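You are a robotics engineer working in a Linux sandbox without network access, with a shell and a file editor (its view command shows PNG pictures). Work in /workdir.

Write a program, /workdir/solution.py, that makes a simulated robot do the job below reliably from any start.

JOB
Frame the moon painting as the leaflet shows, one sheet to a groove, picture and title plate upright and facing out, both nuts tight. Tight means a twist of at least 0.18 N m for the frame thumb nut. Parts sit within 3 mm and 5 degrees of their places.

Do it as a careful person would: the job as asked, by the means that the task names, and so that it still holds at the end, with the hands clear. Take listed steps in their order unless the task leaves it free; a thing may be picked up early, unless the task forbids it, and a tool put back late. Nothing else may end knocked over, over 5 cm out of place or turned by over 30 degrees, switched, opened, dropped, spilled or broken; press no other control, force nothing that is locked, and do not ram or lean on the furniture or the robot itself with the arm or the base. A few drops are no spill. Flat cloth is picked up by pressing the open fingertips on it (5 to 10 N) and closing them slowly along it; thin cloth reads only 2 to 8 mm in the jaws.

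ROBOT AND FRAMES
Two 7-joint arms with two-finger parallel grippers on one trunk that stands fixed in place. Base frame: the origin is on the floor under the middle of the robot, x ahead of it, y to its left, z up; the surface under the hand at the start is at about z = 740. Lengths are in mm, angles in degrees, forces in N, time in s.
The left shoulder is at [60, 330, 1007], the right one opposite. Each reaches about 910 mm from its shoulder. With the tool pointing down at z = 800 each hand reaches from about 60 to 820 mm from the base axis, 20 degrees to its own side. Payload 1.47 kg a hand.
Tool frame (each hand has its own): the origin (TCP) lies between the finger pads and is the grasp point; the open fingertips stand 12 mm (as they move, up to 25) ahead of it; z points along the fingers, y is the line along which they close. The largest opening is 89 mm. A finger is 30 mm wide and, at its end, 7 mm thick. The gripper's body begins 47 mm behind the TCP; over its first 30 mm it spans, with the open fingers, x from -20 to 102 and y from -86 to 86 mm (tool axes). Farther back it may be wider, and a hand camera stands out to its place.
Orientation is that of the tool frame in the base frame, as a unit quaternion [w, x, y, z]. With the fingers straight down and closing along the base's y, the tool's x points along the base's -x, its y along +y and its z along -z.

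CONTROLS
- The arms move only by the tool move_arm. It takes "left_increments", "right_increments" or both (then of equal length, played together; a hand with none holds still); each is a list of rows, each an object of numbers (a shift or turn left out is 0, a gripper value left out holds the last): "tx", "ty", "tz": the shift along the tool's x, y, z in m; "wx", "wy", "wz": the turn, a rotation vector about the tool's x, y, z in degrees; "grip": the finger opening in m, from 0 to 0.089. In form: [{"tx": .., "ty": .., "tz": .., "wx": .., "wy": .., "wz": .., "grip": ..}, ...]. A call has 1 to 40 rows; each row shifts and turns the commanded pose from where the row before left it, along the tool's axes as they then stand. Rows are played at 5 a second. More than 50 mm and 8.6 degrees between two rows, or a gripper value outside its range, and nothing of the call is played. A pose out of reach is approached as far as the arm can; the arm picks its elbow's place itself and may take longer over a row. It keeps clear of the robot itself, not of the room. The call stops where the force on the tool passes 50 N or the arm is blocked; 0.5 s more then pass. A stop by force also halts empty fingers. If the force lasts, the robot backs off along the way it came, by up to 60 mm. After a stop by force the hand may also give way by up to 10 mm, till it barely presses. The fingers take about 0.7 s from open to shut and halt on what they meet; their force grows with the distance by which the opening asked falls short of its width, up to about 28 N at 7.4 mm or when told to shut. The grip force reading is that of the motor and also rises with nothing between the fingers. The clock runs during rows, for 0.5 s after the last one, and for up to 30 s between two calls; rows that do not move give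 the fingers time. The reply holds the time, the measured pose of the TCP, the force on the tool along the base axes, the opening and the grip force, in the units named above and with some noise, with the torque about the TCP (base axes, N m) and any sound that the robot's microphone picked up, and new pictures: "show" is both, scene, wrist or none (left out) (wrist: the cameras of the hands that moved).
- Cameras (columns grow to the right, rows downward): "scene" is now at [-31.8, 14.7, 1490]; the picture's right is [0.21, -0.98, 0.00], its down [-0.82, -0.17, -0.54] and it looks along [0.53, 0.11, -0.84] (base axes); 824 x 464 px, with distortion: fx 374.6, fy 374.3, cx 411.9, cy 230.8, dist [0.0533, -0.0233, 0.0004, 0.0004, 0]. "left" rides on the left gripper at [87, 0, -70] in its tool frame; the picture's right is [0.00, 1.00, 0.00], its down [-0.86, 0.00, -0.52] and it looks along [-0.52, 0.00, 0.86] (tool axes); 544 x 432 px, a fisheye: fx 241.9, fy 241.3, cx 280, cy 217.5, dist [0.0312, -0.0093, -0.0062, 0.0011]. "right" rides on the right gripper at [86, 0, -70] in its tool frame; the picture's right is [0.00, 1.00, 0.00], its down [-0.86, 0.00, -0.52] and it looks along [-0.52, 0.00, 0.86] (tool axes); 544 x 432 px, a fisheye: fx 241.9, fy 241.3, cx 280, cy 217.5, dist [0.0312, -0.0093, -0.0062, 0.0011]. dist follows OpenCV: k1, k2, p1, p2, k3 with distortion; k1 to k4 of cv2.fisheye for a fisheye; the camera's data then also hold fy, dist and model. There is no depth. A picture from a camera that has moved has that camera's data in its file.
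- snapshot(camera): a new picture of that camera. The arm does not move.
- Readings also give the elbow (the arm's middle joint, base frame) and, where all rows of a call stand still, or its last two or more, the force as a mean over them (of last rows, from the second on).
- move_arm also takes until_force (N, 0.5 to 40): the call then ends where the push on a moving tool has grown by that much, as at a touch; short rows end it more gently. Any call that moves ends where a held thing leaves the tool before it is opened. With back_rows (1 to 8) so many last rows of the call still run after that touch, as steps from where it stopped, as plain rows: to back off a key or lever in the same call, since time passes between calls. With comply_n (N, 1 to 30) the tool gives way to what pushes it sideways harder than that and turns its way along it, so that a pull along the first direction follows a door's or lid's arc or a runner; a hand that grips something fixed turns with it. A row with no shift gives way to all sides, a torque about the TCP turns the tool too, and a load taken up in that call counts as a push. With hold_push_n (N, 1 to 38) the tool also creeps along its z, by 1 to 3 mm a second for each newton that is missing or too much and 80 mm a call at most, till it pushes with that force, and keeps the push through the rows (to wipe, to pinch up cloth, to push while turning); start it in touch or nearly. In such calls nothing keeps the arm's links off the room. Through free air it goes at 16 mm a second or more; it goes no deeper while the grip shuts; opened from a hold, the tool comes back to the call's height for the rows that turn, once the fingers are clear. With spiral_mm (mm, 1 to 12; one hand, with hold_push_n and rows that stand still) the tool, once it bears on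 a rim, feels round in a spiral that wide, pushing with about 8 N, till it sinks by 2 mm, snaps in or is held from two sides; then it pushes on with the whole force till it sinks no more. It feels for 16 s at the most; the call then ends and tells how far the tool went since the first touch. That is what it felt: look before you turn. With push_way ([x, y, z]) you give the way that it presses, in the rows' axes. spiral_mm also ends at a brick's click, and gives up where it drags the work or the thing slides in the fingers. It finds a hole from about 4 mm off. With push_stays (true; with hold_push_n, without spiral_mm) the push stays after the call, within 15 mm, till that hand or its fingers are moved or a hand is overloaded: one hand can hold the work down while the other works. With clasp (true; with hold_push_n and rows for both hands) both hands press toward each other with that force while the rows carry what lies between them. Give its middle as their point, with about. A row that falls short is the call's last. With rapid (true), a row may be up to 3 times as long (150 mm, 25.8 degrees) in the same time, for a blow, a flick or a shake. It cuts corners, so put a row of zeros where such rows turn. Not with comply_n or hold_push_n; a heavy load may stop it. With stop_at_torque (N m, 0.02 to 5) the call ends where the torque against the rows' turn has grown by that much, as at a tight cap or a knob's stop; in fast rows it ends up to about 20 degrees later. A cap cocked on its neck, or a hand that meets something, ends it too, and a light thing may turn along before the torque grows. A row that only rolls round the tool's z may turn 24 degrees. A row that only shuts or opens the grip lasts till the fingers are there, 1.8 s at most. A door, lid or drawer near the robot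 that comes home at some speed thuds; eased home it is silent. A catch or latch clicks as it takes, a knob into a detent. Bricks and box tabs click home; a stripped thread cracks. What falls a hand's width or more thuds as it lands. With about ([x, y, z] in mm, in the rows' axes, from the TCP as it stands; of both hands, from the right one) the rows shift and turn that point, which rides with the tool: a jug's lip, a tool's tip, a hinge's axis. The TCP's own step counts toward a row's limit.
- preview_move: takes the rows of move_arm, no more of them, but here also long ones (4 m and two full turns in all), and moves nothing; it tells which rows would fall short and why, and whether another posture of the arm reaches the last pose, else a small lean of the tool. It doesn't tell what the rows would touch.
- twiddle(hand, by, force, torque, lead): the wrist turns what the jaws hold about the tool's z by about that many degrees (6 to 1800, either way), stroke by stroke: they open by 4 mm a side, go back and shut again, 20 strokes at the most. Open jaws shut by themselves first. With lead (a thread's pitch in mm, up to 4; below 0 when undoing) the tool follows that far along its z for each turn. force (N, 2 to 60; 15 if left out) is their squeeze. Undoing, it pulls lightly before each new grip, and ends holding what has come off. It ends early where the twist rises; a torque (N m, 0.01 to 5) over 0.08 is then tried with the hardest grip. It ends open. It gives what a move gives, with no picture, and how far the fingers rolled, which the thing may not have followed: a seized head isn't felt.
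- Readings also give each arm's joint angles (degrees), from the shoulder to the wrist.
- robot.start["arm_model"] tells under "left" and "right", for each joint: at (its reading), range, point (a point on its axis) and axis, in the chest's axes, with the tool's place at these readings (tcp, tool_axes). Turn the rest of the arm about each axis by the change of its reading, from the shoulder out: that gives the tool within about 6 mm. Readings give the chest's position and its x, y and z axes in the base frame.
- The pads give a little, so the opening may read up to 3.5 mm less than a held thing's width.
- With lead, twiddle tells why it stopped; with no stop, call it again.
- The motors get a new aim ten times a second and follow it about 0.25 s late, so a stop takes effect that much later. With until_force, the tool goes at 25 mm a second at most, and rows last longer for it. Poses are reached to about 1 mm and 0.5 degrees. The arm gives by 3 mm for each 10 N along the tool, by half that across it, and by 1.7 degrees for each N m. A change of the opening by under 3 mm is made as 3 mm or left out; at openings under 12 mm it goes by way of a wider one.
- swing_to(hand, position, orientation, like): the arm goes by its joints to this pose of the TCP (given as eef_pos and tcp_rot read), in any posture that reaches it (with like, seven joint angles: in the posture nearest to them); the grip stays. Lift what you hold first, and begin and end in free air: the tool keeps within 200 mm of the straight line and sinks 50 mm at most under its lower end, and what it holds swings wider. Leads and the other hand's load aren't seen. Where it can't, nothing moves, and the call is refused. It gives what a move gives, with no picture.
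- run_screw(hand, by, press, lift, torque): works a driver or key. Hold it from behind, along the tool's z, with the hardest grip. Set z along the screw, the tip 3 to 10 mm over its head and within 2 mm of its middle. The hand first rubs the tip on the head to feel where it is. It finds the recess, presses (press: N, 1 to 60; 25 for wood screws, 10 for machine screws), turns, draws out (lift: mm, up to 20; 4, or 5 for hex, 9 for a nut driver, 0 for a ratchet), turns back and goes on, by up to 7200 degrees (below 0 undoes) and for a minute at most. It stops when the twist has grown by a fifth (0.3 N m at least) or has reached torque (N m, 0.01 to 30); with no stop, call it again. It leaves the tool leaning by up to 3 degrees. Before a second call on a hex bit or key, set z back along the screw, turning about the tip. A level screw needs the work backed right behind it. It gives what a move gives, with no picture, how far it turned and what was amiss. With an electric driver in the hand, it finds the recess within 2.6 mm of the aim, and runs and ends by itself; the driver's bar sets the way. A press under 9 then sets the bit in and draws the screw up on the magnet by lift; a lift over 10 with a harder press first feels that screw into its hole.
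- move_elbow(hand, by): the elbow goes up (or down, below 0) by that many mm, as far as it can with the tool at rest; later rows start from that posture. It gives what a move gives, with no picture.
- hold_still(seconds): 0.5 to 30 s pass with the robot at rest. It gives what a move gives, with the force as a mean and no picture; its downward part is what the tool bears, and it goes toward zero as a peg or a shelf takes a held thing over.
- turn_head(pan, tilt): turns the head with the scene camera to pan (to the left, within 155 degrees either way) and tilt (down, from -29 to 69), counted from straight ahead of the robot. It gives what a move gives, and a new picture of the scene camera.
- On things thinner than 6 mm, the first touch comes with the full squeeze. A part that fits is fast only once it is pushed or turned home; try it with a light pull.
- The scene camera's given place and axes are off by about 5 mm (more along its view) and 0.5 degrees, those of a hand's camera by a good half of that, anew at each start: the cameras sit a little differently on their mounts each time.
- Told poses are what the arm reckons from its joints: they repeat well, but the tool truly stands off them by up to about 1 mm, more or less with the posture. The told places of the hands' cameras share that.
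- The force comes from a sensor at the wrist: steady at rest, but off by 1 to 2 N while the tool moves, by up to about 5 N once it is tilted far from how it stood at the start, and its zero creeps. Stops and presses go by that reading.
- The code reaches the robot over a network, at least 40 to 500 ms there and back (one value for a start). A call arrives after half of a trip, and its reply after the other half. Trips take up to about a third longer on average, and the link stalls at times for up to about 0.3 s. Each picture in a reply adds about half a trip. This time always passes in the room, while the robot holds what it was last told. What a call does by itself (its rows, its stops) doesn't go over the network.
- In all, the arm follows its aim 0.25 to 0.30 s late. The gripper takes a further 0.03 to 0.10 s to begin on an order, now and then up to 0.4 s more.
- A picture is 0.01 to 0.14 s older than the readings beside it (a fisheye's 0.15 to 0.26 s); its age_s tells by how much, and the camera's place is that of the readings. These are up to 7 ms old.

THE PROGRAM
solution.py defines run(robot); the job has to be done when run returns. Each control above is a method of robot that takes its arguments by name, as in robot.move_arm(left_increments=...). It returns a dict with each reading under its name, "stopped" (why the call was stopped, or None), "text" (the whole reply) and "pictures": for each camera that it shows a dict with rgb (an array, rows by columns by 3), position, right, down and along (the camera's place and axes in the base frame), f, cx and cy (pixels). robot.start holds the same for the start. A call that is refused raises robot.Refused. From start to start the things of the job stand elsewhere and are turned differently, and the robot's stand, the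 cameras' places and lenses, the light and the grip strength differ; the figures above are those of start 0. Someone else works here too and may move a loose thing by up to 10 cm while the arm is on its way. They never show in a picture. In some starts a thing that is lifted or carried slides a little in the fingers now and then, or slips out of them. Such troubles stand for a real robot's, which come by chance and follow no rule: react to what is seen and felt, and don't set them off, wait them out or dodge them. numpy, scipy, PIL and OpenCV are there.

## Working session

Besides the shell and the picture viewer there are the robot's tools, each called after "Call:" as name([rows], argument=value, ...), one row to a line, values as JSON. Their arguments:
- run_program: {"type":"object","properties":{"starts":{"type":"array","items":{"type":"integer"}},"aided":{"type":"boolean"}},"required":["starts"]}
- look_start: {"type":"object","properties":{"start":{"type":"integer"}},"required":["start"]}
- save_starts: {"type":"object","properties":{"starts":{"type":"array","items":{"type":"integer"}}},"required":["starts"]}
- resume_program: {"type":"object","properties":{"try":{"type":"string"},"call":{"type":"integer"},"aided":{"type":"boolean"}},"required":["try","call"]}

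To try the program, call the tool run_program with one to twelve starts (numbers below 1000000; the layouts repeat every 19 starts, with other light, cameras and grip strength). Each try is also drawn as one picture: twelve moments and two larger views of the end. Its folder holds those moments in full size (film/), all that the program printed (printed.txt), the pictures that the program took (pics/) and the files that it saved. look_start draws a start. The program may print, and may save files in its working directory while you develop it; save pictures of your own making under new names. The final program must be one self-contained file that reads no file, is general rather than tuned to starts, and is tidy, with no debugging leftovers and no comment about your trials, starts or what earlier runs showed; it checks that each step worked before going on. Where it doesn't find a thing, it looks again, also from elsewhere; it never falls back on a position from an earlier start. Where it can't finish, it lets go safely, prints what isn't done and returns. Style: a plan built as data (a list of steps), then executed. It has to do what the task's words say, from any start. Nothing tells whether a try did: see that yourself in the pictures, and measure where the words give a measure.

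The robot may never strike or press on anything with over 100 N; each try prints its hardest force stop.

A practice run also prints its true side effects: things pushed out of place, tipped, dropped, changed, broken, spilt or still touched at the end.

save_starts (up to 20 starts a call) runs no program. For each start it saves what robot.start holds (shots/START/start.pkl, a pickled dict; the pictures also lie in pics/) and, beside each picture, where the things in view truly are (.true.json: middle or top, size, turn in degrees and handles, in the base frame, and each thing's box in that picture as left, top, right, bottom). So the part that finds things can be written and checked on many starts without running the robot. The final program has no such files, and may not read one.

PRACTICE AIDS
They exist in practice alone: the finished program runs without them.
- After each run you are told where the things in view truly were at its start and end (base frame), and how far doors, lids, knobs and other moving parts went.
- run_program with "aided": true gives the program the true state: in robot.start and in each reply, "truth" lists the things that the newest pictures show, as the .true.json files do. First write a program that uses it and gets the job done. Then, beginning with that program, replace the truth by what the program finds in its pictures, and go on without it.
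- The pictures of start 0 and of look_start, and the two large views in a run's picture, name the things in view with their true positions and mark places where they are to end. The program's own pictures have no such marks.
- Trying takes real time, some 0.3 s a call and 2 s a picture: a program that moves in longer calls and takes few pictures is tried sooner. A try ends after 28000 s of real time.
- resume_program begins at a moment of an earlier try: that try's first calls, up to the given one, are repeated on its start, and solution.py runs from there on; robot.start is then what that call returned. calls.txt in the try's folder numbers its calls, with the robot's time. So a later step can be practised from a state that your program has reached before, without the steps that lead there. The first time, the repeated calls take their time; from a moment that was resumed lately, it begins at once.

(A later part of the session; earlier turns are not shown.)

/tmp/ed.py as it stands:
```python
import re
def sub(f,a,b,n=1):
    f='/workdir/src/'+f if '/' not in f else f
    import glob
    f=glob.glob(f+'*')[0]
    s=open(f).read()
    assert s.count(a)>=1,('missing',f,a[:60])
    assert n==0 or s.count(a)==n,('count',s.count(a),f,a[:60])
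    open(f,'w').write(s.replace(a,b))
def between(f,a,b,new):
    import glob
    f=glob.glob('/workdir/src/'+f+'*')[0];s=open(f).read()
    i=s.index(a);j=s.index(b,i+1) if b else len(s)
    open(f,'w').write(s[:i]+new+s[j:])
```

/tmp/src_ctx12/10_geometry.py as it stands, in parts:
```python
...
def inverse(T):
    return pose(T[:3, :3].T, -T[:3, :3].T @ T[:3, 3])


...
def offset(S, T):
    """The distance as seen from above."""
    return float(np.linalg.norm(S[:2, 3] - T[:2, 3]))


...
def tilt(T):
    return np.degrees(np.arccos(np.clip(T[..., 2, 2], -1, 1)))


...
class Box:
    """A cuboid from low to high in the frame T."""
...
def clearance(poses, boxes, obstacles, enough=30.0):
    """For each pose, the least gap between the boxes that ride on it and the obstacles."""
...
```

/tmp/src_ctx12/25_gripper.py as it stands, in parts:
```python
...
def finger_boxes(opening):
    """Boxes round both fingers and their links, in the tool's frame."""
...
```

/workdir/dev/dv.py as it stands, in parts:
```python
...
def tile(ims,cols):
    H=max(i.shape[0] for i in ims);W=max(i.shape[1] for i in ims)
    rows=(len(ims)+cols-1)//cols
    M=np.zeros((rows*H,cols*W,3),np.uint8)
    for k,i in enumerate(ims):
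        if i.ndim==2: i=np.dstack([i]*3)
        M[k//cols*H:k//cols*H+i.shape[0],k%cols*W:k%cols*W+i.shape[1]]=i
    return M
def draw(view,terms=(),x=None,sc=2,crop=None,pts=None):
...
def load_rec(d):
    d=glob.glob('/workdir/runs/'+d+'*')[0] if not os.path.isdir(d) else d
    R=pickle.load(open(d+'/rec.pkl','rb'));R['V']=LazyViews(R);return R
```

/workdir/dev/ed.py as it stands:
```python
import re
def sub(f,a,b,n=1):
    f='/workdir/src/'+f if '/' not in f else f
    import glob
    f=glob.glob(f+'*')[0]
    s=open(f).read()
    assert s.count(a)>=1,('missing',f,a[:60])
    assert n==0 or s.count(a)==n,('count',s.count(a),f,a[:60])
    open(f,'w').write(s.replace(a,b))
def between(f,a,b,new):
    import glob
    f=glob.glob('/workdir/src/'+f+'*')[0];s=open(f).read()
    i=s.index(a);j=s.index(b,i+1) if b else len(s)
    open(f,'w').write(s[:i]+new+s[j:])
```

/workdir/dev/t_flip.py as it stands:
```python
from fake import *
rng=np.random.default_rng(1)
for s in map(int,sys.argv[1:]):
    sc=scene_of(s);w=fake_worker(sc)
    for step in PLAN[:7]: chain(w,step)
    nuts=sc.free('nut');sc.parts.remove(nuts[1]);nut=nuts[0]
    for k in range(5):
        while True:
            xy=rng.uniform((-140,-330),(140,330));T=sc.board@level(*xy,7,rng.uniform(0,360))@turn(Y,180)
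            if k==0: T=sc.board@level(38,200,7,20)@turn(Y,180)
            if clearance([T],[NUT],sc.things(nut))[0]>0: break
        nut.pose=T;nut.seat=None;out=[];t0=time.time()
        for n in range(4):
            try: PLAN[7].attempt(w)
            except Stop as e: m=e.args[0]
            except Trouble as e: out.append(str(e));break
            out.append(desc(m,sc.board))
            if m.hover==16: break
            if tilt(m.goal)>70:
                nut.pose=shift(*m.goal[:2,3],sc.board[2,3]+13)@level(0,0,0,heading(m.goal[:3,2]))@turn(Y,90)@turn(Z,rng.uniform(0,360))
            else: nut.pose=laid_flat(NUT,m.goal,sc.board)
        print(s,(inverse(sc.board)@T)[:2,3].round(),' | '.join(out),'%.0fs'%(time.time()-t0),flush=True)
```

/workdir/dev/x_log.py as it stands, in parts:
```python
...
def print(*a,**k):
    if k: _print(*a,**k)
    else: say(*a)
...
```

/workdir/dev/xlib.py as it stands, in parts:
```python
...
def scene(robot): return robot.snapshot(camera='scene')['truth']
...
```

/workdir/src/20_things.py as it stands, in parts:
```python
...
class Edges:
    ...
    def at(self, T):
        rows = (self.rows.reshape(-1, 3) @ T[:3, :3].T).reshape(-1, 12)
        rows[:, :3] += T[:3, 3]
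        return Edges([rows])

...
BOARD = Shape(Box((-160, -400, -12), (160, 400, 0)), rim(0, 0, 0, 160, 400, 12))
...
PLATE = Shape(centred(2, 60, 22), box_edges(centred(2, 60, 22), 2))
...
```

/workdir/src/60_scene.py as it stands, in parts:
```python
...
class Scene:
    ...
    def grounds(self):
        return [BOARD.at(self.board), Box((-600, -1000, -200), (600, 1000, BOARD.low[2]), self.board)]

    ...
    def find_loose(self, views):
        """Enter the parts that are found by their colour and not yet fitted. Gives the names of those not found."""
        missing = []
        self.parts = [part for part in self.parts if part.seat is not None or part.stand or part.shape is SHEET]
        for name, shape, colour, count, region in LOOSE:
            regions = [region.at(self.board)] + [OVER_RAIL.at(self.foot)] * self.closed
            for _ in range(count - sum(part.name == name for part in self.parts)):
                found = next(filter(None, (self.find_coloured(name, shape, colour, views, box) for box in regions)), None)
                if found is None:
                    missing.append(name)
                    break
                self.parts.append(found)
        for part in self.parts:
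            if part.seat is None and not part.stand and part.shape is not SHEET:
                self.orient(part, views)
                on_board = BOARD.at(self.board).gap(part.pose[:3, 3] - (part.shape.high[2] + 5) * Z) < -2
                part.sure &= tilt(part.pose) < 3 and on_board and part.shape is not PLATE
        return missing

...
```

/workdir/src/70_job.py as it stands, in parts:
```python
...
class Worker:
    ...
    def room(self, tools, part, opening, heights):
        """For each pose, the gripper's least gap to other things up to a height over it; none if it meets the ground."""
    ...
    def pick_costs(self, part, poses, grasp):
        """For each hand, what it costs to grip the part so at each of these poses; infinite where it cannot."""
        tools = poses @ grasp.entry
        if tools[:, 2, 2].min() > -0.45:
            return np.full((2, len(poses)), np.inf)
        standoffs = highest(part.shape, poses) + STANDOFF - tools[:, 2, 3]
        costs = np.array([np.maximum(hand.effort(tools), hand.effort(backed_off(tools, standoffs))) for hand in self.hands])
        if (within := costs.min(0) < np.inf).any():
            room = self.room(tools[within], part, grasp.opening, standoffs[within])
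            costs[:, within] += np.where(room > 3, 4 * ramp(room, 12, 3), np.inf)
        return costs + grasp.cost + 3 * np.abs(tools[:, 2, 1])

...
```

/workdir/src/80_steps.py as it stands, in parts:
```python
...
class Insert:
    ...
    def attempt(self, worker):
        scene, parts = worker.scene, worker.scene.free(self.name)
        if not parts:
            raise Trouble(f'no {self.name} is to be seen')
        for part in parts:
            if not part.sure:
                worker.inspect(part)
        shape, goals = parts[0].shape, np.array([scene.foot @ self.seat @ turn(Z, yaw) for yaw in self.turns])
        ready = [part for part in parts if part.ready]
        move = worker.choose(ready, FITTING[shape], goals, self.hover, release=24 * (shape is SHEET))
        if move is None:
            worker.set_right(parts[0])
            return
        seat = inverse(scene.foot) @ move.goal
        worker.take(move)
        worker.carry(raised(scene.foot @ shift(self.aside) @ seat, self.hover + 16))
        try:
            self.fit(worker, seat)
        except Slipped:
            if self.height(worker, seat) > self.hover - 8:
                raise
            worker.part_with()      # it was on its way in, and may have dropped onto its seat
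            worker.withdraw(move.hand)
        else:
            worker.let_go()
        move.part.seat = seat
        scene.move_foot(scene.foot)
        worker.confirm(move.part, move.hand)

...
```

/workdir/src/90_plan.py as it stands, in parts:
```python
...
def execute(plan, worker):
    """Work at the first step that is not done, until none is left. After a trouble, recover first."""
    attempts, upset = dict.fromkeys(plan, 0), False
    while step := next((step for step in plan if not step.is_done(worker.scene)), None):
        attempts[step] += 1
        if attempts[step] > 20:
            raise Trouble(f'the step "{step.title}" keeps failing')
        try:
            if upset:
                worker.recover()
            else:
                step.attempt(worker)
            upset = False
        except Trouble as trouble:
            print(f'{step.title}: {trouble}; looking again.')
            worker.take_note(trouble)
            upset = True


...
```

View /workdir/runs/042_start95/film.png

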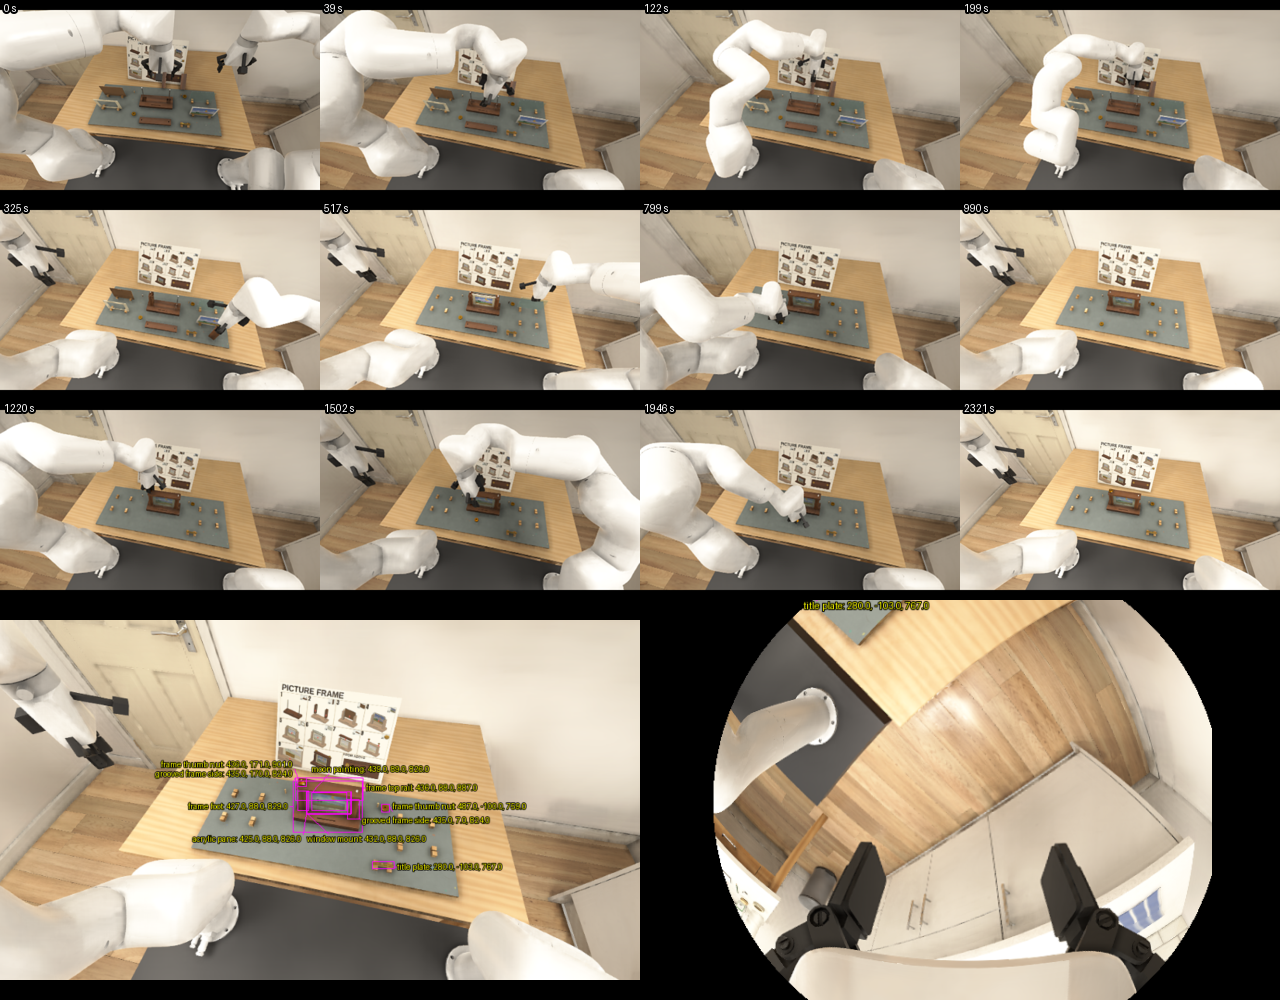

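```bash
cd /workdir && grep -n "TAKE\|SAY\|LOWER nut True\|NEAR\|FOUND\|twid\|shows_seated NUT\| sight NUT" runs/042_start95/log.txt | tail -32 | cut -c1-170; grep -n "held v" runs/042_start95/log.txt | sed -n '12,22p' | cut -c1-150
```

```text
772:[486] TAKE nut left lean 0>0 slant 0 op 46  w 26 cost 0.0 at [-110.9  115.1    6.8] tilt 0 to [ 40.9  85.  155.6] t0 cpu 80
774:[489] sight NUT v [138] sup 0.65 n 74 d [-1.8 -2.2 -0.1] 0.0 err [-1.2 -2.1 -1.7] tilt 0.0/180
776:[492] sight NUT v [139] sup 0.57 n 74 d [-1.1 -1.  -0.1] 0.0 err [-2.3 -3.2 -1.7] tilt 0.0/180
975:[556] SAY left nut: the nut does not go in; looking again.
989:[589] FOUND [('nut', [93.0, -190.0, 7.0], 0, True), ('nut', [-112.0, 115.0, 7.0], 180, False)] missing []
1049:[604] NEAR nut False v [165, 166, 167, 168] at [-112.1  115.3    7.4] tilt 180 []
1050:[604] SAY left nut: the nut is not where it was; looking again.
1060:[630] FOUND [('nut', [93.0, -190.0, 7.0], 0, True), ('nut', [-68.0, 29.0, 7.0], 0, True)] missing []
1061:[631] TAKE nut left lean 0>0 slant 0 op 46  w 26 cost 0.0 at [-68.1  29.5   6.8] tilt 0 to [ 41.7  84.6 155.6] t0 cpu 99
1063:[634] sight NUT v [181] sup 0.66 n 74 d [-1.8 -2.6 -0.1] 0.0 err [-1.3 -2.5 -1.7] tilt 0.0/180
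1065:[637] sight NUT v [182] sup 0.58 n 74 d [-0.7 -0.7 -0.1] 0.0 err [-2.1 -3.3 -1.7] tilt 0.0/180
1279:[700] SAY left nut: the nut does not go in; looking again.
1285:[733] FOUND [('nut', [93.0, -190.0, 7.0], 0, True), ('nut', [-69.0, 29.0, 7.0], 0, True)] missing []
1287:[735] TAKE nut left lean 0>0 slant 0 op 46  w 26 cost 0.0 at [-68.5  28.9   6.7] tilt 0 to [ 42.6  84.2 155.5] t0 cpu 107
1289:[738] sight NUT v [208] sup 0.68 n 74 d [-2.5 -2.2 -0.1] 0.0 err [-2.4 -1.8 -1.8] tilt 0.0/180
1291:[741] sight NUT v [209] sup 0.61 n 74 d [-1.2 -0.3 -0.1] 0.0 err [-3.6 -2.2 -1.8] tilt 0.0/180
1501:[804] SAY left nut: the nut does not go in; looking again.
1515:[837] FOUND [('nut', [93.0, -190.0, 7.0], 0, True), ('nut', [-68.0, 27.0, 7.0], 0, True)] missing []
1516:[838] TAKE nut left lean 0>0 slant 0 op 46  w 26 cost 0.0 at [-67.5  27.1   6.8] tilt 0 to [ 43.9  83.8 155.6] t0 cpu 117
1518:[841] sight NUT v [235] sup 0.64 n 74 d [-2.6 -2.  -0.1] 0.0 err [-2.5 -2.3 -1.7] tilt 0.0/180
1520:[844] sight NUT v [236] sup 0.62 n 74 d [-1.4 -0.6 -0.1] 0.0 err [-3.9 -2.9 -1.7] tilt 0.0/180
1693:[899] LOWER nut True aim [-2.7 -1.3] at [-3.1 -2.9  0.5] turn [ 0.  -0.2  0.1]
1704:[902] shows_seated NUT v [248] sup 0.37 n 74 d [-0.8 -0.7 -0.8] 0.0 err [-0.7 -1.4  3.9] tilt 0.0/180
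1710:[914] shows_seated NUT v [249, 250, 251] sup 0.29 n 296 d [-1.3 -0.4 -0.7] 0.1 err [-1.2 -0.9  4.3] tilt 0.1/180
1711:[914] SAY left nut: the nut is not on its seat; looking again.
1833:[940] FOUND [('nut', [93.0, -191.0, 7.0], 0, True), ('nut', [44.0, 83.0, 149.0], 180, False)] missing []
1946:[955] NEAR nut True v [265, 266, 267, 268] at [ 43.8  83.4 149.5] tilt 180 err [-0.3 -0.6 -0.9] /180
1947:[955] TAKE nut left lean 0>0 slant 0 op 46  w 26 cost 0.0 at [  93.3 -190.5    7. ] tilt 0 to [ 44.4  83.8 155.5] t0 cpu 144
1949:[958] sight NUT v [269] sup 0.76 n 74 d [-0.6  0.1  0. ] 0.0 err [-0.7  0.4 -1.3] tilt 0.0/0
1951:[961] sight NUT v [270] sup 0.85 n 74 d [-0.   0.5  0. ] 0.0 err [-0.7  0.9 -1.3] tilt 0.0/0
2191:[1028] SAY left nut: the nut does not go in; looking again.
2192:[1028] SAY Stopped: the step "left nut" keeps failing. Not done: left nut, left nut tight, right nut, right nut tight, title plate.
406:[269] held v 74 sup 0.55 n 66 x3 d [-0.1  0.   0. ] [-0.   0.3  0. ] err [-2.9 -3.3 -1.4] tilt 0.6/178
424:[274] held v 75 sup 0.58 n 66 x3 d [-0.   0.1  0. ] [-0.   0.2  0. ] err [-2.9 -3.9 -1.4] tilt 0.3/178
442:[279] held v 76 sup 0.56 n 68 x3 d [ 0.1 -0.2 -0. ] [ 0.   0.3 -0. ] err [-2.5 -3.6 -1.6] tilt 0.6/178
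456:[284] held v 77 sup 0.52 n 67 x3 d [-0.   0.1  0. ] [-0.   0.1 -0. ] err [-3.2 -3.9 -1.9] tilt 0.4/178
474:[289] held v 78 sup 0.58 n 66 x3 d [-0.1  0.1  0. ] [-0. -0. -0.] err [-3.2 -3.8 -1.6] tilt 0.4/178
492:[294] held v 79 sup 0.52 n 66 x3 d [ 0.  -0.1 -0. ] [0.  0.1 0. ] err [-3.2 -4.1 -2. ] tilt 0.0/178
506:[299] held v 80 sup 0.53 n 66 x3 d [-0.2  0.1  0. ] [-0.   0.1  0. ] err [-2.9 -3.9 -1.9] tilt 0.2/178
520:[304] held v 81 sup 0.57 n 65 x3 d [-0.2  0.1  0. ] [-0.   0.1  0. ] err [-2.9 -3.5 -1.7] tilt 0.5/178
538:[309] held v 82 sup 0.59 n 65 x3 d [-0.1  0.   0. ] [-0.   0.1  0. ] err [-2.6 -3.2 -2. ] tilt 0.4/178
556:[314] held v 83 sup 0.55 n 65 x3 d [-0.1  0.   0. ] [-0.   0.1  0. ] err [-2.3 -2.7 -1.6] tilt 0.5/177
561:[319] held v 84 sup 0.64 n 65 x3 d [-0.4  0.1  0. ] [-0.   0.4  0. ] err [ 3.   1.1 -1.6] tilt 0.5/178
```

```bash
cd /workdir && for d in runs/042_*; do echo -n "${d#runs/} "; grep "LOWER\|TAKE" $d/log.txt | awk '/TAKE/{printf " %s:", substr($3,1,4)} /LOWER/{printf "%s", ($0~/True/)?"+":"-"}' | cut -c1-170; echo; done; grep -h "END" runs/042_*/log.txt; cat runs/042_start92/calls.txt | sed -n 275,290p | cut -c1-220
```

```text
042_start100  side:+ side:+ back:--+ pain:-+ moun: moun: moun:+ pane:+ rail:+ nut:+ nut:---+ plat:+

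042_start101  side:+ side:+ back:+ pain:+ moun:+ pane:+ rail:+ nut:+ nut: nut:+ plat:+

042_start102  side:+ side: side:+ back:+ pain:+ moun:+ pane:-+ rail:+ nut:+ nut:+ plat:+

042_start91  side:+ side:+ back:+ pain:+ moun:--+ pane:+ rail:+ nut:+ nut:+ plat:+

042_start92  side:+ side: side: side:+ back:+ pain:+ moun:+ pane:+ rail:+ nut:-+ nut:-+ plat:+

042_start93  side:+ side:+ back:+ pain:+ moun:+ pane:+ rail:+ nut: nut:+ nut:+ plat:+

042_start94  side:+ side:+ back:+ pain:+ moun:-+ pane:+ rail:+ nut:-+ nut:+ plat:+

042_start95  side:+ side: side:+ back:+ pain:+ moun:+ pane:+ rail:+ nut: nut:------------ nut: nut:------------ nut:------------ nut:------------ nut:------------ nut:---------+ nut:

042_start96  side:+ side:+ back:+ pain:+ moun:+ pane:-+ rail:+ nut:+ nut:+ plat:+

042_start97  side:+ side: side:+ back:-+ pain:+ moun:+ pane:-+ rail:+ nut:+ nut:+ plat:+

042_start98  side:+ side:+ back:+ pain:+ moun:-+ pane:+ rail:-+ nut:+ nut:+ plat:+

042_start99  side:+ side:+ back:+ pain:+ moun:+ pane:+ rail:+ nut:+ nut:+ plat:+

[369] END real 1878 cpu 72 pics 95
[286] END real 1832 cpu 66 pics 73
[284] END real 1660 cpu 57 pics 72
[256] END real 1498 cpu 42 pics 65
[325] END real 1761 cpu 100 pics 84
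[280] END real 1857 cpu 47 pics 78
[250] END real 1446 cpu 35 pics 62
[1035] END real 2948 cpu 150 pics 286
[247] END real 1421 cpu 42 pics 62
[295] END real 1958 cpu 74 pics 74
[261] END real 1672 cpu 47 pics 66
[255] END real 1537 cpu 38 pics 65
275 593.8 s move_arm
276 594.6 s move_arm
277 596.2 s move_arm
278 597.6 s move_arm
279 597.7 s preview_move
280 601.3 s move_arm
281 602.7 s move_arm
282 603.5 s move_arm
283 605.8 s move_arm
284 609.2 s move_arm
285 610.4 s move_arm
286 611.8 s move_arm
287 612.7 s move_arm
288 612.9 s preview_move
289 618.5 s move_arm
290 618.6 s preview_move
```

```bash
cd /workdir/dev && cat > /tmp/v.py <<'EOF'
from dv import *
R=load_rec('042_start92');V=R['V']
ims=[draw(V[n],sc=2,crop=(130,130,430,380)) for n in (69,70)]
cv2.imwrite('/tmp/v.png',tile(ims,2))
B=R['board']
for n in (69,70):
    v=V[n];print((inverse(B)@v.tool)[:3],v.opening,[ (t['centre'],t['tilt'],t['yaw']) for t in v.truth if 'nut' in t['name']])
T=V[70].tool
for op in (44,26):
    print(op,[round(float(clearance([T],[b],[BOARD.at(B)])[0]),1) for b in finger_boxes(op)],[round(float(clearance([T],[b],[Box((-600,-1000,-200),(600,1000,-12),B)])[0]),1) for b in finger_boxes(op)])
EOF
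cp /tmp/v.py t_v.py && python3 t_v.py; grep -n "^26[5-9] " ../runs/042_start92/all.txt | cut -c1-200
```

```text
[[   0.96    0.18    0.22 -178.38]
 [   0.21   -0.98   -0.08  113.58]
 [   0.21    0.12   -0.97   74.56]] 43.6 [([523.0, 194.0, 901.0], 0, -25.0), ([313.0, 215.0, 749.0], 25, 16.0)]
[[   0.96    0.18    0.23 -177.69]
 [   0.2    -0.98   -0.07  106.68]
 [   0.21    0.11   -0.97   20.26]] 43.6 [([523.0, 194.0, 901.0], 0, -25.0), ([313.0, 215.0, 749.0], 25, 16.0)]
44 [1.4, 10.4, 30.0, 30.0, 1.9, 9.7, 30.0, 30.0] [8.4, 18.4, 30.0, 30.0, 2.7, 12.0, 30.0, 30.0]
26 [-0.5, 8.5, 30.0, 30.0, -0.0, 8.4, 30.0, 30.0] [6.2, 16.2, 30.0, 30.0, 2.5, 11.8, 30.0, 30.0]
265:265 l follow settle 4 [308.5, 219.6, 801.0] [18.47, -8.3, -167.42] [8.0, -28.0, 30.0, 178.0, 36.0, 16.0, 14.0]
266:266 l follow touch 8 [307.7, 216.3, 771.0] [18.82, -7.63, -167.53] [9.0, -14.0, 31.0, 178.0, 38.0, 3.0, 14.0]
267:267 l stay look 1 [307.9, 216.4, 771.3] [18.99, -7.63, -167.51] [9.0, -14.0, 31.0, 178.0, 38.0, 3.0, 14.0]
268:268 l stay grip 2 [307.4, 216.5, 772.9] [19.0, -7.63, -167.62] [9.0, -15.0, 31.0, 178.0, 38.0, 4.0, 14.0]
269:269 l follow move 4 [307.8, 216.9, 802.8] [18.99, -7.63, -167.51] [7.0, -29.0, 32.0, 178.0, 36.0, 17.0, 16.0]
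```

View /tmp/v.png

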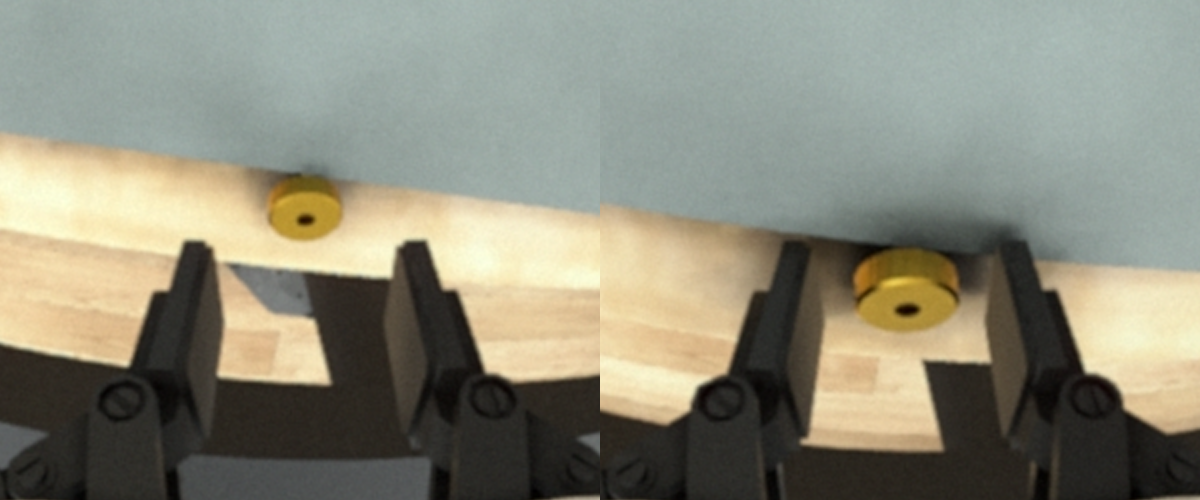

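```bash
cd /workdir && python3 - <<'EOF'
exec(open('/workdir/dev/ed.py').read())
sub('70_','''            room = self.room(tools[within], part, grasp.opening, standoffs[within])
''','''            room = self.room(tools[within], part, grasp.opening, standoffs[within])
            room *= clearance(tools[within], finger_boxes(grasp.span), self.scene.grounds(), 2.0) > 0.7
''')
sub('60_','''                part.sure &= tilt(part.pose) < 3 and on_board and part.shape is not PLATE
''','''                may_have_fallen = part.shape is PLATE or self.closed    # only a close look shows which way up it lies
                part.sure &= tilt(part.pose) < 3 and on_board and not may_have_fallen
''')
sub('80_','''        for part in parts:
            if not part.sure:
''','''        parts = [part for part in parts if offset(part.pose, scene.foot @ self.seat) < 30] or parts     # it is in the way
        for part in parts:
            if not part.sure:
''')
sub('90_',"attempts[step] > 20","attempts[step] > 30")
EOF
cd dev && (timeout 560 python3 t_plan.py 19 20 21 23 24 25 > /tmp/a.txt 2>&1 & (timeout 400 python3 t_plan.py 26 27 30 33 34 35;timeout 150 python3 t_flip.py 24 | cut -c1-60 | tail -30) > /tmp/b.txt 2>&1; wait; cut -c1-160 /tmp/a.txt /tmp/b.txt); cat t_plan.py
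```

```text
19 0 ['back', 'pane', 'moun', 'pain', 'plat?']
    right side True r w36 op60 c1.4 lean 0>45 sp115 roll -157>-123 to [-110, -310, 56] t0  4s
20 1 ['back', 'pane', 'moun', 'pain', 'plat?']
21 2 ['back', 'pane', 'moun', 'pain', 'plat?']
    right side True r w36 op60 c1.4 lean 1>45 sp60 roll -152>-126 to [-110, -310, 56] t0  3s
23 4 ['back', 'pane', 'moun', 'pain', 'plat?']
24 5 ['back', 'pane', 'moun', 'pain', 'plat?']
25 6 ['back', 'pane', 'moun', 'pain', 'plat?']
    right nut True l w26 op46 c1.4 lean 6>15 sp62 roll -159>105 to [-90, 70, 10] t30  13s
26 7 ['back', 'pane', 'moun', 'pain', 'plat?']
    right side True l w25 op49 c2.9 lean 38>15 sp137 roll 4>-64 to [-110, -310, 18] t90  3s
27 8 ['back', 'pane', 'moun', 'pain', 'plat?']
    right side True r w36 op60 c0.0 lean 13>0 sp64 roll -145>84 to [-30, -150, 12] t90  3s
30 11 ['back', 'pane', 'moun', 'pain', 'plat?']
33 14 ['back', 'pane', 'moun', 'pain', 'plat?']
34 15 ['back', 'pane', 'moun', 'pain', 'plat?']
35 16 ['back', 'pane', 'moun', 'pain', 'plat?']
    right side True r w25 op49 c3.6 lean 15>15 sp75 roll 29>-65 to [-70, 70, 18] t90 | l w25 op49 c1.5 lean 45>45 sp326 roll -42>-98 to [-70, 90, 56] t0  7s
24 [ 38. 200.] l w26 op40 c1.0 lean 60>30 sp312 roll 26>45 t
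24 [-53. -51.] l w26 op40 c1.0 lean 60>30 sp234 roll 11>-46 
24 [  14. -312.] r w26 op40 c1.0 lean 45>45 sp458 roll 15>-1
24 [-48. 190.] l w26 op40 c1.0 lean 60>30 sp312 roll 29>45 t
24 [-102.  -64.] l w26 op40 c1.0 lean 45>45 sp272 roll -87>-
from fake import *
for s in (map(int,sys.argv[1:]) if sys.argv[1:] else SURVEYS):
    sc=scene_of(s);w=fake_worker(sc);print(s,s%19,[p.name[:4]+'?'*(not p.sure) for p in sc.parts[:5]],flush=True)
    for step in PLAN:
        if isinstance(step,Insert):
            t0=time.time();ms,ok=chain(w,step)
            if len(ms)>1 or not ok: print('   ',step.title,ok,' | '.join(m if isinstance(m,str) else desc(m,sc.board) for m in ms[:-1] if ok or 1),'' if ok else ms[-1],'%.0fs'%(time.time()-t0))
```

```bash
cd /workdir && cat src/10_geometry* src/30_vision* | cut -c1-140
```

```text
# ---------------------------------------------------------------- geometry
# Lengths are in mm and angles in degrees. A pose is a 4 x 4 matrix.

X, Y, Z = np.eye(3)


def vec(*values):
    return np.array(values, float)


def unit(v):
    return v / (np.linalg.norm(v, axis=-1, keepdims=True) + 1e-12)


def pose(axes=None, origin=(0, 0, 0)):
    T = np.eye(4)
    if axes is not None:
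        T[:3, :3] = axes
    T[:3, 3] = origin
    return T


def shift(x=0.0, y=0.0, z=0.0):
    return pose(None, (x, y, z))


def turn(axis, degrees):
    return pose(cv2.Rodrigues(np.radians(degrees) * np.asarray(axis, float))[0])


def nudge(step):
    """The pose that shifts by step[:3] and turns by the rotation vector step[3:]."""
    return pose(cv2.Rodrigues(np.radians(np.asarray(step[3:6], float)))[0], step[:3])


def inverse(T):
    return pose(T[:3, :3].T, -T[:3, :3].T @ T[:3, 3])


def place(T, points):
    return np.asarray(points, float) @ T[:3, :3].T + T[:3, 3]


def turn_vector(axes):
    return Rotation.from_matrix(axes[:3, :3]).as_rotvec(degrees=True)


def step_of(T):
    """The shift and the rotation vector of a pose."""
    return np.r_[T[:3, 3], turn_vector(T)]


def quaternion(T):
    return np.roll(Rotation.from_matrix(T[:3, :3]).as_quat(), 1).tolist()


def distance(S, T):
    return float(np.linalg.norm(S[:3, 3] - T[:3, 3]))


def offset(S, T):
    """The distance as seen from above."""
    return float(np.linalg.norm(S[:2, 3] - T[:2, 3]))


def angle(S, T):
    return float(np.linalg.norm(turn_vector(S[:3, :3].T @ T[:3, :3])))


def wrap(degrees):
    return (degrees + 180) % 360 - 180


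def heading(v):
    return np.degrees(np.arctan2(v[..., 1], v[..., 0]))


def tilt(T):
    return np.degrees(np.arccos(np.clip(T[..., 2, 2], -1, 1)))


def level(x, y, z, yaw):
    return shift(x, y, z) @ turn(Z, yaw)


def levelled(T, z=None):
    return level(T[0, 3], T[1, 3], T[2, 3] if z is None else z, heading(T[:3, 0]))


def raised(T, height):
    return shift(z=height) @ T


def ramp(values, none, full):
    return np.clip((values - none) / (full - none), 0, 1)


def grid(*axes):
    return np.stack(np.meshgrid(*axes, indexing='ij'), -1).astype(float)


class Box:
    """A cuboid from low to high in the frame T."""

    def __init__(self, low, high, T=None):
        self.low, self.high = np.minimum(low, high).astype(float), np.maximum(low, high).astype(float)
        self.T = np.eye(4) if T is None else T

    @property
    def middle(self):
        return self.T @ shift(*(self.low + self.high) / 2)

    @property
    def half(self):
        return (self.high - self.low) / 2

    def at(self, T):
        return Box(self.low, self.high, T @ self.T)

    def grown(self, margin):
        return Box(self.low - margin, self.high + margin, self.T)

    def local(self, points):
        return (points - self.T[:3, 3]) @ self.T[:3, :3]

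    def gap(self, points):
        """Distance of each point from the box, below zero inside it."""
        q = self.local(points)
        d = np.maximum(self.low - q, q - self.high)
        return np.linalg.norm(np.maximum(d, 0), axis=-1) + np.minimum(d.max(-1), 0)

    def hides(self, eye, points, slack=1.5):
        """Whether the box lies between the eye and each point."""
        start = self.local(eye)
        ray = self.local(points) - start
        ray = np.where(np.abs(ray) < 1e-9, 1e-9, ray)
        a, b = (self.low - start) / ray, (self.high - start) / ray
        enter, leave = np.minimum(a, b).max(-1), np.maximum(a, b).min(-1)
        return (enter < leave) & (leave > 0) & (enter < 1 - slack / np.linalg.norm(ray, axis=-1))

    def skin(self, spacing):
        """Points all over the box's faces."""
        counts = np.maximum(2, np.ceil((self.high - self.low) / spacing).astype(int) + 1)
        points = grid(*[np.linspace(a, b, n) for a, b, n in zip(self.low, self.high, counts)]).reshape(-1, 3)
        outer = (np.isclose(points, self.low) | np.isclose(points, self.high)).any(1)
        return place(self.T, points[outer])


def clearance(poses, boxes, obstacles, enough=30.0):
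    """For each pose, the least gap between the boxes that ride on it and the obstacles."""
    gaps = np.full(len(poses), enough)
    mine, my_half = np.asarray(poses)[:, None] @ [box.middle for box in boxes], np.array([box.half for box in boxes])
    theirs, their_half = np.array([box.middle for box in obstacles]), np.array([box.half for box in obstacles])
    my_span = (np.abs(mine[..., :3, :3]) * my_half[:, None]).sum(-1)
    their_span = (np.abs(theirs[:, :3, :3]) * their_half[:, None]).sum(-1)
    apart = np.abs(mine[:, :, None, :3, 3] - theirs[:, :3, 3]) - my_span[:, :, None] - their_span
    i, j, k = np.nonzero(apart.max(-1) < enough)
    a, b = mine[i, j, :3, :3].transpose(0, 2, 1), theirs[k, :3, :3].transpose(0, 2, 1)
    across = np.cross(a[:, :, None], b[:, None]).reshape(-1, 9, 3)
    across = np.where(np.linalg.norm(across, axis=2, keepdims=True) > 1e-3, unit(across), Z)
    ways = np.concatenate([a, b, across], 1)
    gap = (np.abs(ways @ (mine[i, j, :3, 3] - theirs[k, :3, 3])[..., None])
           - np.abs(ways @ a.transpose(0, 2, 1)) @ my_half[j, :, None]
           - np.abs(ways @ b.transpose(0, 2, 1)) @ their_half[k, :, None])
    np.minimum.at(gaps, i, gap.max((1, 2), initial=-np.inf))
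    return gaps


# ---------------------------------------------------------------- pictures and the edge fit

def camera_pose(picture):
    axes = np.array([picture['right'], picture['down'], picture['along']], float).T
    return pose(Rotation.from_matrix(axes).as_matrix(), picture['position'])


class View:
    """A picture with its camera.

    A hand's camera is placed by the tool's told pose and by its mount, so that it shows where that tool has to go.
    """

    def __init__(self, picture, mount=None, opening=None, tool=None):
        self.picture, self.mount, self.tool = picture, mount, tool
        self.told = camera_pose(picture) if mount is None else tool @ mount.told
        self.rgb = np.ascontiguousarray(picture['rgb'], np.uint8)
        self.lab = cv2.cvtColor(self.rgb.astype(np.float32) / 255, cv2.COLOR_RGB2Lab)
        self.valid = self.clear_pixels()
        self.blockers = [] if mount is None else [box.at(self.tool) for box in finger_boxes(opening)]

    @property
    def camera(self):
        return self.told if self.mount is None else self.told @ self.mount.error

    @property
    def eye(self):
        return self.camera[:3, 3]

    def clear_pixels(self):
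        """The pixels that show the room: inside the lens's circle and not on the gripper's body."""
        height, width = self.rgb.shape[:2]
        v, u = np.mgrid[:height, :width]
        clear = (u > 2) & (v > 2) & (u < width - 3) & (v < height - 3)
        if self.mount is not None:
            clear &= np.hypot(u - self.picture['cx'], v - self.picture['cy']) < 1.08 * self.picture['f']
            clear &= v < self.picture['cy'] + 0.58 * self.picture['f']
        return clear.astype(np.uint8)

    def pixels(self, q):
        """Where points given in the camera's frame lie in the picture."""
        p, k = self.picture, self.picture['dist']
        if p['model'] == 'fisheye':
            r = np.hypot(q[..., 0], q[..., 1]) + 1e-9
            theta = np.minimum(np.arctan2(r, q[..., 2]), 1.45)
            t = theta * theta
            scale = theta * (1 + t * (k[0] + t * (k[1] + t * (k[2] + t * k[3])))) / r
            x, y = q[..., 0] * scale, q[..., 1] * scale
        else:
            depth = np.maximum(q[..., 2], 1.0)
            a, b = np.clip(q[..., 0] / depth, -1.6, 1.6), np.clip(q[..., 1] / depth, -1.2, 1.2)
            t = a * a + b * b
            scale = 1 + t * (k[0] + t * (k[1] + t * k[4]))
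            x = a * scale + 2 * k[2] * a * b + k[3] * (t + 2 * a * a)
            y = b * scale + k[2] * (t + 2 * b * b) + 2 * k[3] * a * b
        return np.stack([p['f'] * x + p['cx'], p['fy'] * y + p['cy']], -1)

    def project(self, points):
        return self.pixels(place(inverse(self.camera), points))

    def without(self, boxes):
        """A mask of the pixels that show neither the fingers nor any of the boxes."""
        clear = self.valid.copy()
        for box in (*self.blockers, *boxes):
            outline = self.project(box.grown(1).skin(max(8.0, box.half.max() / 4)))
            cv2.fillConvexPoly(clear, cv2.convexHull(outline.round().astype(np.int32)), 0)
        return clear

    def shows(self, points, blockers=()):
        """Which of the points lie in plain view."""
        seen = sample(self.valid, self.project(points), cv2.INTER_NEAREST) > 0
        for box in (*self.blockers, *blockers):
            seen &= ~box.hides(self.eye, points)
        return seen


class Mount:
    """Where a hand's camera is told to sit on the tool, and by how much it is found to be off."""

    def __init__(self, tool, picture):
        self.told = inverse(tool) @ camera_pose(picture)
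        self.error = np.eye(4)


def sample(image, pixels, method=cv2.INTER_LINEAR):
    """The image's values at any array of pixel positions, zero outside it."""
    shape, width = pixels.shape[:-1], 1024
    flat = pixels.reshape(-1, 2).astype(np.float32)
    padded = np.vstack([flat, np.zeros((width - len(flat) % width, 2), np.float32)])
    values = cv2.remap(image, padded.reshape(-1, width, 2), None, method)
    return values.reshape(-1, *image.shape[2:])[:len(flat)].reshape(shape + image.shape[2:])


class Term:
    """Edges to be matched in one view. where(x) is the thing's pose in the camera's frame for the unknowns x."""

    def __init__(self, view, edges, where, blockers=(), weight=1.0, colour=(1.0, 2.0, 1.5), least=1.0):
        self.view, self.edges, self.where, self.blockers = view, edges, where, blockers
        self.weight, self.colour, self.least = weight, np.float32(colour), least
        self.points = self.normals = self.found = self.strength = None

    def match(self, x, reach):
        """Look for the picture's edge across each model edge, up to reach pixels away."""
        view, T = self.view, self.where(x)
        points, along = self.edges.seen_from(inverse(T)[:3, 3])
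        keep = view.shows(place(view.camera @ T, points), self.blockers)
        self.points, along = points[keep], along[keep]
        centres = view.pixels(place(T, self.points))
        along = unit(view.pixels(place(T, self.points + 0.2 * along)) - centres)
        self.normals = along[:, ::-1] * (1, -1)
        steps = np.arange(-reach - 1.0, reach + 1.01, 0.5)
        spots = centres[:, None] + steps[:, None] * self.normals[:, None]
        profile = sum(sample(view.lab, spots + d * along[:, None]) for d in (-1.5, -0.5, 0.5, 1.5)) / 4
        slope = np.linalg.norm((profile[:, 3:] - profile[:, :-3]) * self.colour, axis=2) / 1.5
        slope = np.concatenate([slope[:, :1], (slope[:, 1:] + slope[:, :-1]) / 2, slope[:, -1:]], 1)
        steps = steps[1:-1]
        peak = (slope[:, 1:-1] >= slope[:, :-2]) & (slope[:, 1:-1] > slope[:, 2:])
        merit = peak * np.minimum(slope[:, 1:-1], 8 + 0.2 * slope[:, 1:-1]) / (1 + (steps[1:-1] / reach) ** 2)
        best, rows = merit.argmax(1) + 1, np.arange(len(centres))
        before, at, after = (slope[rows, best + d] for d in (-1, 0, 1))
        offset = steps[best] + 0.25 * np.clip((before - after) / np.minimum(before - 2 * at + after, -1e-6), -1, 1)
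        self.found = centres + offset[:, None] * self.normals
        self.strength = np.clip((at - self.least) / (3 * self.least), 0, 1) * (merit.max(1, initial=0) > 0)

    def misses(self, x):
        return ((self.view.pixels(place(self.where(x), self.points)) - self.found) * self.normals).sum(1)


class Fit:
    """The unknowns x that lay the terms' edges on those of the pictures. spread is their likely size."""

    def __init__(self, terms, spread, reaches=(8, 5, 3, 2, 2)):
        spread = np.asarray(spread, float)
        self.terms, self.x = terms, np.zeros(len(spread))
        for reach in reaches:
            for term in terms:
                term.match(self.x, reach)
            slopes = np.vstack([self.slopes(term) for term in terms])
            trust = np.concatenate([term.strength * term.weight for term in terms])
            misses, start = np.concatenate([term.misses(self.x) for term in terms]), self.x
            for scale in (0.6 * reach, 0.35 * reach, 0.25 * reach, 0.25 * reach):
                weights = trust / (1 + ((misses + slopes @ (self.x - start)) / scale) ** 2) ** 2 / (1 + scale) ** 2
                normal = slopes.T @ (slopes * weights[:, None]) + np.diag(spread ** -2.0)
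                self.x = start - np.linalg.solve(normal, slopes.T @ (weights * misses) + start / spread ** 2)
        self.doubt = np.sqrt(np.diag(np.linalg.inv(normal)))
        self.hits = [term.strength * (np.abs(term.misses(self.x)) < 0.9) for term in terms]
        self.count = sum(len(hits) for hits in self.hits)
        self.support = float(sum(hits.sum() for hits in self.hits) / max(self.count, 1))

    def slopes(self, term):
        base, T = term.misses(self.x), term.where(self.x)
        slopes = np.zeros((len(base), len(self.x)))
        for i, step in enumerate(np.eye(len(self.x)) * 0.01):
            if not np.array_equal(term.where(self.x + step), T):
                slopes[:, i] = (term.misses(self.x + step) - base) / 0.01
        return slopes
```

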